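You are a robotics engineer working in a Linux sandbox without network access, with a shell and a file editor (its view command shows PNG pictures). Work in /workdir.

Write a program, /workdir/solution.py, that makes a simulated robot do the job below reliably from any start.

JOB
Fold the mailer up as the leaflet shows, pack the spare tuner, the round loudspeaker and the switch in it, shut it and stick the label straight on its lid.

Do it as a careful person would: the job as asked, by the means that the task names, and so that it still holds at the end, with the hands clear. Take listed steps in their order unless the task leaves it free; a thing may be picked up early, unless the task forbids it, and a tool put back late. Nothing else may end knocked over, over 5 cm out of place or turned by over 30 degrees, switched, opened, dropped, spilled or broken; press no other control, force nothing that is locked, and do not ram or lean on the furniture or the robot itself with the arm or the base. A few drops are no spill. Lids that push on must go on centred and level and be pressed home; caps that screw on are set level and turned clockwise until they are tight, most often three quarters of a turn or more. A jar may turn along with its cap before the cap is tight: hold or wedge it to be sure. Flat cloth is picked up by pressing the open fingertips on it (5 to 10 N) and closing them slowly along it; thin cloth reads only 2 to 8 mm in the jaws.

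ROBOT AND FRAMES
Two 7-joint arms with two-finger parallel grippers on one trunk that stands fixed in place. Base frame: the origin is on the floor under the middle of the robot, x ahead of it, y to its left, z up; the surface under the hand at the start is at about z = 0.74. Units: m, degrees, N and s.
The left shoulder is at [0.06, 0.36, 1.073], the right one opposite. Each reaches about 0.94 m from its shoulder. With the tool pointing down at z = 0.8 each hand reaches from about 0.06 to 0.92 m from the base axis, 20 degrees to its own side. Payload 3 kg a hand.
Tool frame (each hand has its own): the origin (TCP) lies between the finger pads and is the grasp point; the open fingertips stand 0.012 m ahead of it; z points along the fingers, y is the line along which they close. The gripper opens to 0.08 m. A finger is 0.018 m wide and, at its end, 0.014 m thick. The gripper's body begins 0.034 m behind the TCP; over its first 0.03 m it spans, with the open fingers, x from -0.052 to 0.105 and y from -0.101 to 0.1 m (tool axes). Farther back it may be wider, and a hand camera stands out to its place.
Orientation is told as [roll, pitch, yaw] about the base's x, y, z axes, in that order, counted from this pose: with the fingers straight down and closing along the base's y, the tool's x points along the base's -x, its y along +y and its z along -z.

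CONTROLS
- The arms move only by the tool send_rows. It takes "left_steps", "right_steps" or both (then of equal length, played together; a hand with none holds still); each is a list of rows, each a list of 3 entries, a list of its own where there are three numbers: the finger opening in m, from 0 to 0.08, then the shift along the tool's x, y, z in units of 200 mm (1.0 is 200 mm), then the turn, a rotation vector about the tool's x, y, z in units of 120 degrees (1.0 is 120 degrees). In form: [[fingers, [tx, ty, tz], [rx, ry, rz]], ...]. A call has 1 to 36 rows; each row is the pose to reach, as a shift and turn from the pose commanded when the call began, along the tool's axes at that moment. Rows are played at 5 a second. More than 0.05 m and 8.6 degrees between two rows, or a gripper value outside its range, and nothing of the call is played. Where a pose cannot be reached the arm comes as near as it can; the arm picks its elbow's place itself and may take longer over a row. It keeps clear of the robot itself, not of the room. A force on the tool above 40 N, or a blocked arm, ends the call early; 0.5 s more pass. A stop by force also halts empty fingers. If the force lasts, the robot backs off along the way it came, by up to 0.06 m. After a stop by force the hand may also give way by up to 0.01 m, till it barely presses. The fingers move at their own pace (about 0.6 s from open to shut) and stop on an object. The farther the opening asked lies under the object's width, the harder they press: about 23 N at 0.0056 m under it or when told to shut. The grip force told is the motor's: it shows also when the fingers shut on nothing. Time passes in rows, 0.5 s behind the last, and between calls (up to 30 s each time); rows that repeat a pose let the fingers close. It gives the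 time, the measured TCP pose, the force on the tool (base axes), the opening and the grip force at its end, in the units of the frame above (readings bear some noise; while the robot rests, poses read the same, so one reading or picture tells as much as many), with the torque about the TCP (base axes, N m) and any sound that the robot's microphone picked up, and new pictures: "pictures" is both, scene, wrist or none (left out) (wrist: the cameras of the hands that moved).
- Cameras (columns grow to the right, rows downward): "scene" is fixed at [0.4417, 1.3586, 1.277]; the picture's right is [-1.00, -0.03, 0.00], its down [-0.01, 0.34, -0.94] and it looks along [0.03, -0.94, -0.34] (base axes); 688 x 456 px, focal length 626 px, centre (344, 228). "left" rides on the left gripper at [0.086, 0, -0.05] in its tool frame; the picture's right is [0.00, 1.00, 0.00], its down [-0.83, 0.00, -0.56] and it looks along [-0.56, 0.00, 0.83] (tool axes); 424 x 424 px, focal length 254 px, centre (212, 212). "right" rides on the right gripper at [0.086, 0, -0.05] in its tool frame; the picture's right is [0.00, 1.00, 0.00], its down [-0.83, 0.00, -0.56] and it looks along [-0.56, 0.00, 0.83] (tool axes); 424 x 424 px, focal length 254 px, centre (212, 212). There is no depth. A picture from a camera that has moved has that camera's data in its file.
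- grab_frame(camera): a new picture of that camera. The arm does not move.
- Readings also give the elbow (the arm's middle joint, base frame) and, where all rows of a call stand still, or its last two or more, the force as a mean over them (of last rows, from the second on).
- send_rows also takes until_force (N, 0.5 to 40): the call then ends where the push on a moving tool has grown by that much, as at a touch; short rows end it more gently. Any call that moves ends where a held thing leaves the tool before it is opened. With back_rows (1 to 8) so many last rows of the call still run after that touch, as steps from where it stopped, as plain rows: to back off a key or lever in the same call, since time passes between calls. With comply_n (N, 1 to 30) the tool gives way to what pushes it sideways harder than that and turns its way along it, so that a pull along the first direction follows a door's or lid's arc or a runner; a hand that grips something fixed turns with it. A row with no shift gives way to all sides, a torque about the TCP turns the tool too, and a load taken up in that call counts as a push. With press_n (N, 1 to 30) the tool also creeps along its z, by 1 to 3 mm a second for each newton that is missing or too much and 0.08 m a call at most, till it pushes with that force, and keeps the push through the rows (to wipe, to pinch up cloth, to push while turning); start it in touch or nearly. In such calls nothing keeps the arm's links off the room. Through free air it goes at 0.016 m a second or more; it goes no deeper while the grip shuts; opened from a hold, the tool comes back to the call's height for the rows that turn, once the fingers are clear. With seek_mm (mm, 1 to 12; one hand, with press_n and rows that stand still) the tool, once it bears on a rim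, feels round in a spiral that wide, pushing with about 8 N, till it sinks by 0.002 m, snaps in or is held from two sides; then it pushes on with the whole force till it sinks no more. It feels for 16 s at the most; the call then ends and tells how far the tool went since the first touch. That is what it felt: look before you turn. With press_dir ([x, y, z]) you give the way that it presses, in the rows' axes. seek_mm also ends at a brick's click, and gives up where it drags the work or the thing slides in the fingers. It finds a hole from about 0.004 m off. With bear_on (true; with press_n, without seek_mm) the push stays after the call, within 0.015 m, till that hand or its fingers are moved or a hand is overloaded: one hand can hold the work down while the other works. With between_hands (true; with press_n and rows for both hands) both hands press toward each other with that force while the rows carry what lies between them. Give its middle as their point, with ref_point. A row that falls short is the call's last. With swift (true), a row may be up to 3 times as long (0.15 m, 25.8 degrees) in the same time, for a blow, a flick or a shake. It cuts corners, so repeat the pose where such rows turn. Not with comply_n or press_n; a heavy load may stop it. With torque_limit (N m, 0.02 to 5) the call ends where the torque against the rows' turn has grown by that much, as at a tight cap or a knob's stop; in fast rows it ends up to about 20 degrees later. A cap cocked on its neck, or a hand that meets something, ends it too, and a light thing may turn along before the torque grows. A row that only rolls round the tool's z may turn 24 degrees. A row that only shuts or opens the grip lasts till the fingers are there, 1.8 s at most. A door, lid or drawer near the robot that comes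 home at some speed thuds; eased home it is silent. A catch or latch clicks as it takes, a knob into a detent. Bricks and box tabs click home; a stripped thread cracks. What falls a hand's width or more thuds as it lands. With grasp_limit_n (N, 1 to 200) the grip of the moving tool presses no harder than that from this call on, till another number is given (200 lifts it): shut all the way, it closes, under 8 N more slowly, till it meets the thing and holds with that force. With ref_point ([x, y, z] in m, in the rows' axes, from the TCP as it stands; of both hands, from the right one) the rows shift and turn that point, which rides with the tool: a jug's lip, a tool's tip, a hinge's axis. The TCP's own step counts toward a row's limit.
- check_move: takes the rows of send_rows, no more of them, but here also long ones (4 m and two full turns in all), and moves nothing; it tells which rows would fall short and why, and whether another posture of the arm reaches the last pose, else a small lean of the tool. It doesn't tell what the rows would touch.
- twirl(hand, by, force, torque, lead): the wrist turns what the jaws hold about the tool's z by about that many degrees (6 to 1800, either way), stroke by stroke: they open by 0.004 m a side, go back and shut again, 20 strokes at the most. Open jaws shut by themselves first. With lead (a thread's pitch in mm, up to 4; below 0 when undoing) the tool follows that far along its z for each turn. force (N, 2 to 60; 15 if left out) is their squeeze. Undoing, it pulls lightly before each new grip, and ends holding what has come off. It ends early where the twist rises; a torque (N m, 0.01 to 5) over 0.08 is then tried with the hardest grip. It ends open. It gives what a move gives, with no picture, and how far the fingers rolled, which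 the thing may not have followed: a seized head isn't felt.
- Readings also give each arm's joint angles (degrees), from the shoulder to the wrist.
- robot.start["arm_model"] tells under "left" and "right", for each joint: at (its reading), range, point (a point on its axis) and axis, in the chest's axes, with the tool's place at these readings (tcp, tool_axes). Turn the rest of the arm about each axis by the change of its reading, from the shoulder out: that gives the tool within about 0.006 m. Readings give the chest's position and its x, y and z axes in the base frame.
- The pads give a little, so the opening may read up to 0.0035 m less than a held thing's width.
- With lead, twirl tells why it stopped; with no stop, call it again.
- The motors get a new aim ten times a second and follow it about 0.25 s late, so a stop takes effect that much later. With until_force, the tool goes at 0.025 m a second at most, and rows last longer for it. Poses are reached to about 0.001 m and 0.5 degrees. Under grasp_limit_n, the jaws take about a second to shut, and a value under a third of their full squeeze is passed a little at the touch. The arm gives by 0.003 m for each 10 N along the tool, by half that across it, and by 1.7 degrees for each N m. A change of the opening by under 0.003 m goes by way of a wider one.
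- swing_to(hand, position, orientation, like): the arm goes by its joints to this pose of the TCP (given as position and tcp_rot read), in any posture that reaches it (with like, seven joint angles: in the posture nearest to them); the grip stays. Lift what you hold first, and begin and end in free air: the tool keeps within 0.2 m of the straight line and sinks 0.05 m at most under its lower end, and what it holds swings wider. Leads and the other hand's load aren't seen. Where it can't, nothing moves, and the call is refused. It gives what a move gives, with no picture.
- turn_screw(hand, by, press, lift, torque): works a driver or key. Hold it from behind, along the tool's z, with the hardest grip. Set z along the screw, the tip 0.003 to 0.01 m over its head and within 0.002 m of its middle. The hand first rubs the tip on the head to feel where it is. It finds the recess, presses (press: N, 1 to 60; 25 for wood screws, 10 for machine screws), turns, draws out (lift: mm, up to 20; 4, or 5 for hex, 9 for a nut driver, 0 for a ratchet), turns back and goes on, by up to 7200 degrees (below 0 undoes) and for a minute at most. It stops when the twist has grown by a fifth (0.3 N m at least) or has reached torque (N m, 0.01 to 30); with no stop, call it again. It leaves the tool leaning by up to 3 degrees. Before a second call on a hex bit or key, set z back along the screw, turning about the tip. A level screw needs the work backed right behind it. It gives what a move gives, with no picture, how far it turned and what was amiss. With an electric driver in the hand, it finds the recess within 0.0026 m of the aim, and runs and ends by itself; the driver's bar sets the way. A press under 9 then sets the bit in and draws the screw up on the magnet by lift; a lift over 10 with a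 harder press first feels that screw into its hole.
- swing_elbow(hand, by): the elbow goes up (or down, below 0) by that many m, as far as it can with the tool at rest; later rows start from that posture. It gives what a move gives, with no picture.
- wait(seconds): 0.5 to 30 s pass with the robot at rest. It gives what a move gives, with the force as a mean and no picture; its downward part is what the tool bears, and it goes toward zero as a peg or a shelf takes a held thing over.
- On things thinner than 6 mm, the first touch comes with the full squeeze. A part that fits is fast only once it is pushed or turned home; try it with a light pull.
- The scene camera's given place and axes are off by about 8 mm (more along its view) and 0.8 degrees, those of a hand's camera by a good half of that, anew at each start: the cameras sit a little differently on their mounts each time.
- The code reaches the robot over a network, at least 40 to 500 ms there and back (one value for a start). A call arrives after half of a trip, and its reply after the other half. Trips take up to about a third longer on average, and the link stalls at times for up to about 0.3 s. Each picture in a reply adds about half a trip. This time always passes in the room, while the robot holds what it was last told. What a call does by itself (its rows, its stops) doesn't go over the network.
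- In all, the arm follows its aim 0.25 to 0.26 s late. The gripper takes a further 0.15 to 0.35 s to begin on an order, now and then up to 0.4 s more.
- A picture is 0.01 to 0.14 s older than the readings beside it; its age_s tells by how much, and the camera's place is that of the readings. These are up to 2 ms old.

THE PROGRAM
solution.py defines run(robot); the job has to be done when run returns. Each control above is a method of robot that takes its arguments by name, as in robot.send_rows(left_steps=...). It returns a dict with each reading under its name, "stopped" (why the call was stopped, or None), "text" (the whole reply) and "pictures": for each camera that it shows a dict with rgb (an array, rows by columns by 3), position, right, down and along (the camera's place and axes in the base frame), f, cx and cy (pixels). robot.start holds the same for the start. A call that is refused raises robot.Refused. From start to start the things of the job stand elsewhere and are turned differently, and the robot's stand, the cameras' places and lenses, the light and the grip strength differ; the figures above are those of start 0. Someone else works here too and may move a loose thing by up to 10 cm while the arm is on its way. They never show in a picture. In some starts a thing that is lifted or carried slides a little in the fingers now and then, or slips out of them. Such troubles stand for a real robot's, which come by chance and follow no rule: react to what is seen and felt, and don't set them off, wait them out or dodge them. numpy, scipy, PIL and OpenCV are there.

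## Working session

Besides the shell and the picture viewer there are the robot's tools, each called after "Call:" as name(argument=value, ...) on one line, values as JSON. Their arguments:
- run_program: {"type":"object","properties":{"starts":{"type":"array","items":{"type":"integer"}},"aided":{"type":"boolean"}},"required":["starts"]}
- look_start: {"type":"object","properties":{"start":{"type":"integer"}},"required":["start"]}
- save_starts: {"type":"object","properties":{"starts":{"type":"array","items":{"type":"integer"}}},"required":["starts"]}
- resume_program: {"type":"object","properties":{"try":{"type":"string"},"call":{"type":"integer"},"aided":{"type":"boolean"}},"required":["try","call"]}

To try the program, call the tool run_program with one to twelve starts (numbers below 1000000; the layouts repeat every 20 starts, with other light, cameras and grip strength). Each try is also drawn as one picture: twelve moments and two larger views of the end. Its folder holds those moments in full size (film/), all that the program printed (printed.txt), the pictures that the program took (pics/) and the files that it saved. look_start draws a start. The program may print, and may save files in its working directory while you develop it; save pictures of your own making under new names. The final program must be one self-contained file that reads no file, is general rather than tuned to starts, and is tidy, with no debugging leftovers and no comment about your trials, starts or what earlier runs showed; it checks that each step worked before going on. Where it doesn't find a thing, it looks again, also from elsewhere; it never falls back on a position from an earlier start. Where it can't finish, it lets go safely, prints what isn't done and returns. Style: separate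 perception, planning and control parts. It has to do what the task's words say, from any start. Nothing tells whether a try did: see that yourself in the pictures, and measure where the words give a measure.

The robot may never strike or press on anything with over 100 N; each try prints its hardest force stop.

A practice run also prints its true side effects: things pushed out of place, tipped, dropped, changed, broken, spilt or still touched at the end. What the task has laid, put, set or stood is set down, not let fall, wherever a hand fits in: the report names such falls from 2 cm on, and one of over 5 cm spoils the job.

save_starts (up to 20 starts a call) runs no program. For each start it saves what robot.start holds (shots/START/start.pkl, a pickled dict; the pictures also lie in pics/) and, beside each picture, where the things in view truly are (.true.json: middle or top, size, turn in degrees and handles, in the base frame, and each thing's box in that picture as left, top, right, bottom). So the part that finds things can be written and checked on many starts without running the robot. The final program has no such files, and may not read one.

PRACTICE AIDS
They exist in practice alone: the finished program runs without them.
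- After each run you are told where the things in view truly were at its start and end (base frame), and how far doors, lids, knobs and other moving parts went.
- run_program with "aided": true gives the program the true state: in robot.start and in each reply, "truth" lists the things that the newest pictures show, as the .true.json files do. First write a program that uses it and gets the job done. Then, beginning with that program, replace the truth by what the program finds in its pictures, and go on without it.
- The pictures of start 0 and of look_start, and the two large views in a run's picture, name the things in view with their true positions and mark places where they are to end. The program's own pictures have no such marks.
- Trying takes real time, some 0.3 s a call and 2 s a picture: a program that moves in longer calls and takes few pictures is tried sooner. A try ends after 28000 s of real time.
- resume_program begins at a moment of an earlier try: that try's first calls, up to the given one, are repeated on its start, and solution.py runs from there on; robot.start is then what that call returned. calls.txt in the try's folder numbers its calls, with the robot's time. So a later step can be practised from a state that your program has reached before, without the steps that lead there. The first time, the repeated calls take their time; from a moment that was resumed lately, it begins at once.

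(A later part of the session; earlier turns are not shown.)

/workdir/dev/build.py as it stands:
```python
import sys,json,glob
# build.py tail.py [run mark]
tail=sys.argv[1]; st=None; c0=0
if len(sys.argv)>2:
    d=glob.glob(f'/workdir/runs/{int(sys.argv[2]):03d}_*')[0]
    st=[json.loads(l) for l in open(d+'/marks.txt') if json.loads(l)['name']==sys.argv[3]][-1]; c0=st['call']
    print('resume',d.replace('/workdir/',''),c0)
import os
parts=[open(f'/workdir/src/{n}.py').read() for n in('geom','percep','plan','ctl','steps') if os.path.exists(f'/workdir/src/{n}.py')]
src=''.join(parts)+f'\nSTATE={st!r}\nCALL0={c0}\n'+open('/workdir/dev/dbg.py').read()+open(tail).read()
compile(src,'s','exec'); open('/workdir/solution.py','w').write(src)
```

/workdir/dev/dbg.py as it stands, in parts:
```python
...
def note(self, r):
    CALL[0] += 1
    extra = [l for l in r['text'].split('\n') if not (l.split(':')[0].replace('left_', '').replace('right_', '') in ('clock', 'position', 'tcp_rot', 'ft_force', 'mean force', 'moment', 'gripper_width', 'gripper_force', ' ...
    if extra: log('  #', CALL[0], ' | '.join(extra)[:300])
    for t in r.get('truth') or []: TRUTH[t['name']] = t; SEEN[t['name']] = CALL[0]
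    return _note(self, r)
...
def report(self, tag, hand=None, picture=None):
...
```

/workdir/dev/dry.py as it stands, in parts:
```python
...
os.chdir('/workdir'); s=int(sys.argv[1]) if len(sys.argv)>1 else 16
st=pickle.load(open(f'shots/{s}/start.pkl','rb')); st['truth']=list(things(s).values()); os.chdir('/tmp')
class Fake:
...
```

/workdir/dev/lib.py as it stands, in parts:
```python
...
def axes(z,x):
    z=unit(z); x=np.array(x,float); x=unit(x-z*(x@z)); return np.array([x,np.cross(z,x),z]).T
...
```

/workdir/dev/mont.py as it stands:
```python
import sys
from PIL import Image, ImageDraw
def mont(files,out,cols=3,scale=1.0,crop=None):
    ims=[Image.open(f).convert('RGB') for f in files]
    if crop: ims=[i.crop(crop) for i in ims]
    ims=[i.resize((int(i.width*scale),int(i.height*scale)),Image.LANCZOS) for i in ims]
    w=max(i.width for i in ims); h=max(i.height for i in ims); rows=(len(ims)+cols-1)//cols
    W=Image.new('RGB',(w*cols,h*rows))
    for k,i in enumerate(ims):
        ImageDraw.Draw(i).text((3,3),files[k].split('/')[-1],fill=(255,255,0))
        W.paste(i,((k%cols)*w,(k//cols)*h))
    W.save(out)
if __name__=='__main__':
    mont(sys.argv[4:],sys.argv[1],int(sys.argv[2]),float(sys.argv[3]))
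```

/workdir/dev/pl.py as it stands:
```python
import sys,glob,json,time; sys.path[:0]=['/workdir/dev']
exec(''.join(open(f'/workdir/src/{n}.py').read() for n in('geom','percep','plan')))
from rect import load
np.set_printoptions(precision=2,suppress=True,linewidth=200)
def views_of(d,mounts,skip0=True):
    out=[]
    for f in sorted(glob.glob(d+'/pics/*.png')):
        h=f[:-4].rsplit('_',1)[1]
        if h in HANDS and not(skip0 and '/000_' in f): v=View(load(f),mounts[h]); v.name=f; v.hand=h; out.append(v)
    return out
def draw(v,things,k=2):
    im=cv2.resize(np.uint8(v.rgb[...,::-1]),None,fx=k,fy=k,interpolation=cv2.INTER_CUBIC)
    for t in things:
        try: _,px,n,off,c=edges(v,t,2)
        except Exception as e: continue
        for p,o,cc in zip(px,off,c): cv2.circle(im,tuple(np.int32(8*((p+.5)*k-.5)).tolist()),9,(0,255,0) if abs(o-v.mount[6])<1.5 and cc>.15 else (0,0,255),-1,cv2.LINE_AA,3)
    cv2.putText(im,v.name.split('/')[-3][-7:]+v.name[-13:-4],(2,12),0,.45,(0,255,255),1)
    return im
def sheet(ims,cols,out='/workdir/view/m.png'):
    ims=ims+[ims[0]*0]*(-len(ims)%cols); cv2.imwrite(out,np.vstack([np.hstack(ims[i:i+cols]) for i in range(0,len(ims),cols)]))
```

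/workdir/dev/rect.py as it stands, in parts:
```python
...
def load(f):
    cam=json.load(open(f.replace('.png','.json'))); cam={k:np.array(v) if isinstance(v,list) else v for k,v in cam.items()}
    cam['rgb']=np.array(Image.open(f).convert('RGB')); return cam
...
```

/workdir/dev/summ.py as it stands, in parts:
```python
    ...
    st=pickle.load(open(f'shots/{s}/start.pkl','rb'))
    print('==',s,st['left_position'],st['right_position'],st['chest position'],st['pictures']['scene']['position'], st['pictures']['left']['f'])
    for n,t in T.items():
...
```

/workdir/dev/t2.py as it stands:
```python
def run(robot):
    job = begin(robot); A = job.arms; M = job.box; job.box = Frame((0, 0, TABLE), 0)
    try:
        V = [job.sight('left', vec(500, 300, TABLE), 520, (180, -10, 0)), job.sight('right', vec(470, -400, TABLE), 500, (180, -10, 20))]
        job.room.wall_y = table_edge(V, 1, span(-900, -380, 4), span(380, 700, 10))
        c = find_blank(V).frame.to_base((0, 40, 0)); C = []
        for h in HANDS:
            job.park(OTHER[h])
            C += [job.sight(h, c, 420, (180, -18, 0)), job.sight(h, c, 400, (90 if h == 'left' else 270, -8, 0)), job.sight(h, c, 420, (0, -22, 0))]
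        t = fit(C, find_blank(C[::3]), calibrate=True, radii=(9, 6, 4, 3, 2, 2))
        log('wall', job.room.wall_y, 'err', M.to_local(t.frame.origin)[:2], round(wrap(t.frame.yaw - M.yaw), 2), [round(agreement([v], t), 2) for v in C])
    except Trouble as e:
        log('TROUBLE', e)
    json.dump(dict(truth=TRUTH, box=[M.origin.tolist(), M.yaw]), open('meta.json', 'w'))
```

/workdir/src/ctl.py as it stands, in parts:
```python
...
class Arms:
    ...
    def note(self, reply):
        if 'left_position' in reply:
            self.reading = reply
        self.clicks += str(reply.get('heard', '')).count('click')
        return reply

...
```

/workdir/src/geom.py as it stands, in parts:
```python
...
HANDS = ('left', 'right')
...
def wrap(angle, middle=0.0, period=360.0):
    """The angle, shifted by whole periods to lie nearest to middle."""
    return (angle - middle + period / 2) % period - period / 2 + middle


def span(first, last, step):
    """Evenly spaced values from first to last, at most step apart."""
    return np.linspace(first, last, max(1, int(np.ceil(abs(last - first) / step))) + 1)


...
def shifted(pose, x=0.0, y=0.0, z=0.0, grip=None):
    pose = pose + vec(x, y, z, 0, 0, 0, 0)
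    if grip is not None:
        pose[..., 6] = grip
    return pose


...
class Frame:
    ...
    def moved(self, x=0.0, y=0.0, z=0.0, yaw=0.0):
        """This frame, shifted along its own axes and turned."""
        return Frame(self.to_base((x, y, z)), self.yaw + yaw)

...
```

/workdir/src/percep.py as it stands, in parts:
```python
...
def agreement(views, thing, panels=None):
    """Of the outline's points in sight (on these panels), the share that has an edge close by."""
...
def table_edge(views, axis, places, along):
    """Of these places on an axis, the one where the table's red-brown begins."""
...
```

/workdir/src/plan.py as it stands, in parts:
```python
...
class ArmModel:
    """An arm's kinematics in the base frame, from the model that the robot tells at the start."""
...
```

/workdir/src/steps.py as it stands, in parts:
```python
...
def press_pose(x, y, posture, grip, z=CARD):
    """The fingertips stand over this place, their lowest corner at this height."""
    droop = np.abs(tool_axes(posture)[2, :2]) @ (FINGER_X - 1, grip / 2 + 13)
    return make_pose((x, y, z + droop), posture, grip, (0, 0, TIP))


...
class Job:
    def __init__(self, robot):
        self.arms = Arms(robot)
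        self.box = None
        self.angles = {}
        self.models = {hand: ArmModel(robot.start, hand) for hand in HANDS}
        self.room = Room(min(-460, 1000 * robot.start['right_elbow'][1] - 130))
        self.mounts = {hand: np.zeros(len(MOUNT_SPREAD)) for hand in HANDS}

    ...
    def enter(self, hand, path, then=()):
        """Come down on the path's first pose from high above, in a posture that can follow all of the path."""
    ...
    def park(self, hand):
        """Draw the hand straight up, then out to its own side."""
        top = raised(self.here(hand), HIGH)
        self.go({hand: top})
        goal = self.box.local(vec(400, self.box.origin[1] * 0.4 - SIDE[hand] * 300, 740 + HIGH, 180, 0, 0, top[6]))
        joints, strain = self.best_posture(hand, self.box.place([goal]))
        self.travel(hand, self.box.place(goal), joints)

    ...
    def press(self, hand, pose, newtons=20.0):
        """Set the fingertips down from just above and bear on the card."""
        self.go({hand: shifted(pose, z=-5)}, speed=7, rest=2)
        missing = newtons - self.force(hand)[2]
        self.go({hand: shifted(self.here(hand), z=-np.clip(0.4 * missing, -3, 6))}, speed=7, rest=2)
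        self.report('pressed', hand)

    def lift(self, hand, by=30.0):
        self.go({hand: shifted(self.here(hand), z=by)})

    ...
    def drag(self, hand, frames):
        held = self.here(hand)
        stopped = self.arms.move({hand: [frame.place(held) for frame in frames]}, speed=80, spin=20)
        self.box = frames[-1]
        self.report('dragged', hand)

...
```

```bash
cd /workdir; cat > dev/x0.py <<'E'
exec(open('/workdir/dev/pl.py').read())
import pickle
for s in range(20):
    st=pickle.load(open(f'shots/{s}/start.pkl','rb')); m=ArmModel(st,'right')
    print(s,'head' if 'head pan, tilt' in st else '',m.points[0].round(),m.points[1].round(),m.axes[0].round(2),(1000*np.array(st['right_elbow'])).round(),(1000*np.array(st['right_position'])).round(),(1000*np.array(st['left_position'])).round())
for d in sorted(glob.glob('runs/060_*')):
    M={h:np.zeros(7) for h in HANDS}; V=views_of(d,M)
    print(d[-7:],round(table_edge(V,0,span(150,420,4),span(-400,500,10))),end=' ')
E
python dev/x0.py; python dev/mont.py view/m.png 3 0.8 shots/4/pics/000_scene.png $(ls runs/060_start4/pics/*left.png | tail -1) $(ls runs/060_start2/pics/*left.png | tail -1)
```

```text
0  [  60. -360. 1073.] [  60. -360. 1073.] [0. 0. 1.] [  66. -343. 1399.] [ 408.  -45. 1046.] [542. 389. 993.]
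1  [  60. -360. 1073.] [  60. -360. 1073.] [0. 0. 1.] [ 163. -324. 1379.] [ 582. -158. 1019.] [ 547.  405. 1070.]
2  [  60. -360. 1073.] [  60. -360. 1073.] [0. 0. 1.] [ 126. -327. 1389.] [ 548. -128. 1078.] [ 438.  363. 1026.]
3  [  60. -360. 1073.] [  60. -360. 1073.] [0. 0. 1.] [ 120. -334. 1392.] [ 536. -181. 1016.] [550. 289. 987.]
4 head [  60. -360. 1073.] [  60. -360. 1073.] [0. 0. 1.] [ 203. -266. 1347.] [563.  -6. 977.] [ 348.  409. 1067.]
5  [  60. -360. 1073.] [  60. -360. 1073.] [0. 0. 1.] [ 190. -340. 1371.] [ 641. -259. 1026.] [ 564.  263. 1074.]
6  [  60. -360. 1073.] [  60. -360. 1073.] [0. 0. 1.] [ 160. -336. 1387.] [ 611. -220. 1062.] [ 539.  274. 1010.]
7  [  60. -360. 1073.] [  60. -360. 1073.] [0. 0. 1.] [  77. -346. 1399.] [ 498. -148. 1076.] [ 526.  299. 1033.]
8  [  60. -360. 1073.] [  60. -360. 1073.] [0. 0. 1.] [  86. -344. 1395.] [ 482. -192.  987.] [ 628.  284. 1063.]
9  [  60. -360. 1073.] [  60. -360. 1073.] [0. 0. 1.] [ 166. -287. 1371.] [ 549.  -15. 1066.] [ 465.  415. 1055.]
10  [  60. -360. 1073.] [  60. -360. 1073.] [0. 0. 1.] [ 143. -345. 1387.] [ 570. -276.  991.] [ 598.  171. 1049.]
11  [  60. -360. 1073.] [  60. -360. 1073.] [0. 0. 1.] [ 180. -267. 1364.] [ 536.   30. 1047.] [ 451.  416. 1054.]
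12  [  60. -360. 1073.] [  60. -360. 1073.] [0. 0. 1.] [ 136. -304. 1388.] [483. -46. 993.] [ 514.  433. 1031.]
13  [  60. -360. 1073.] [  60. -360. 1073.] [0. 0. 1.] [ 107. -334. 1394.] [ 514. -132. 1054.] [ 516.  302. 1034.]
14  [  60. -360. 1073.] [  60. -360. 1073.] [0. 0. 1.] [  73. -349. 1398.] [ 500. -248. 1019.] [623. 303. 980.]
15  [  60. -360. 1073.] [  60. -360. 1073.] [0. 0. 1.] [ 122. -311. 1391.] [ 482.  -52. 1014.] [ 454.  287. 1008.]
16  [  60. -360. 1073.] [  60. -360. 1073.] [0. 0. 1.] [ 110. -333. 1395.] [ 522. -140. 1052.] [ 520.  262. 1085.]
17  [  60. -360. 1073.] [  60. -360. 1073.] [0. 0. 1.] [ 159. -315. 1382.] [ 577. -123. 1050.] [ 544.  359. 1051.]
18  [  60. -360. 1073.] [  60. -360. 1073.] [0. 0. 1.] [ 126. -318. 1390.] [ 509.  -84. 1030.] [ 411.  373. 1044.]
19  [  60. -360. 1073.] [  60. -360. 1073.] [0. 0. 1.] [  58. -351. 1400.] [ 408.  -50. 1068.] [ 399.  331. 1023.]
_start0 285 _start1 289 _start2 166 _start3 241 _start4 186 _start5 333 _start6 170 _start7 289 _start8 237 _start9 237 
```

View /workdir/view/m.png

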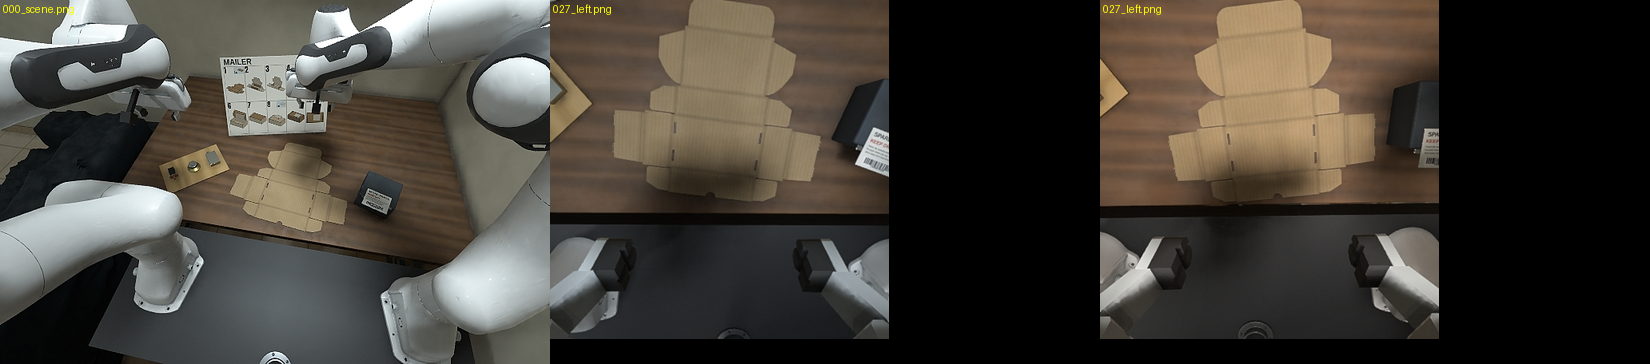

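```bash
cd /workdir; sed -i "s/'still pressing with')/'still pressing with', 'head pan, tilt')/" dev/dbg.py; python - <<'E'
s=open('dev/t2.py').read()
s=s.replace("[round(agreement([v], t), 2) for v in C])","np.array([agreement([v], t) * 100 for v in C]))\n        json.dump(dict(truth=TRUTH, box=[M.origin.tolist(), M.yaw]), open('meta.json', 'w'))\n"+'''        job.box = t.frame; job.park('right'); h = 'left'
        az = 0 if abs(wrap(t.frame.yaw - 180)) < 90 else 180
        p = press_pose(0, 0, (az, 0, 0), 80)
        job.enter(h, [shifted(p, z=6)]); job.press(h, p, 8)
        for f in (job.box.moved(y=20), job.box.moved(y=20, yaw=12)):
            job.drag(h, [f]); job.report('slid', h, h)
        job.lift(h, 60)''')
s=s[:s.rindex("    json.dump")]
open('dev/t2.py','w').write(s)
E
python dev/build.py dev/t2.py
```

```text
(no output)
```

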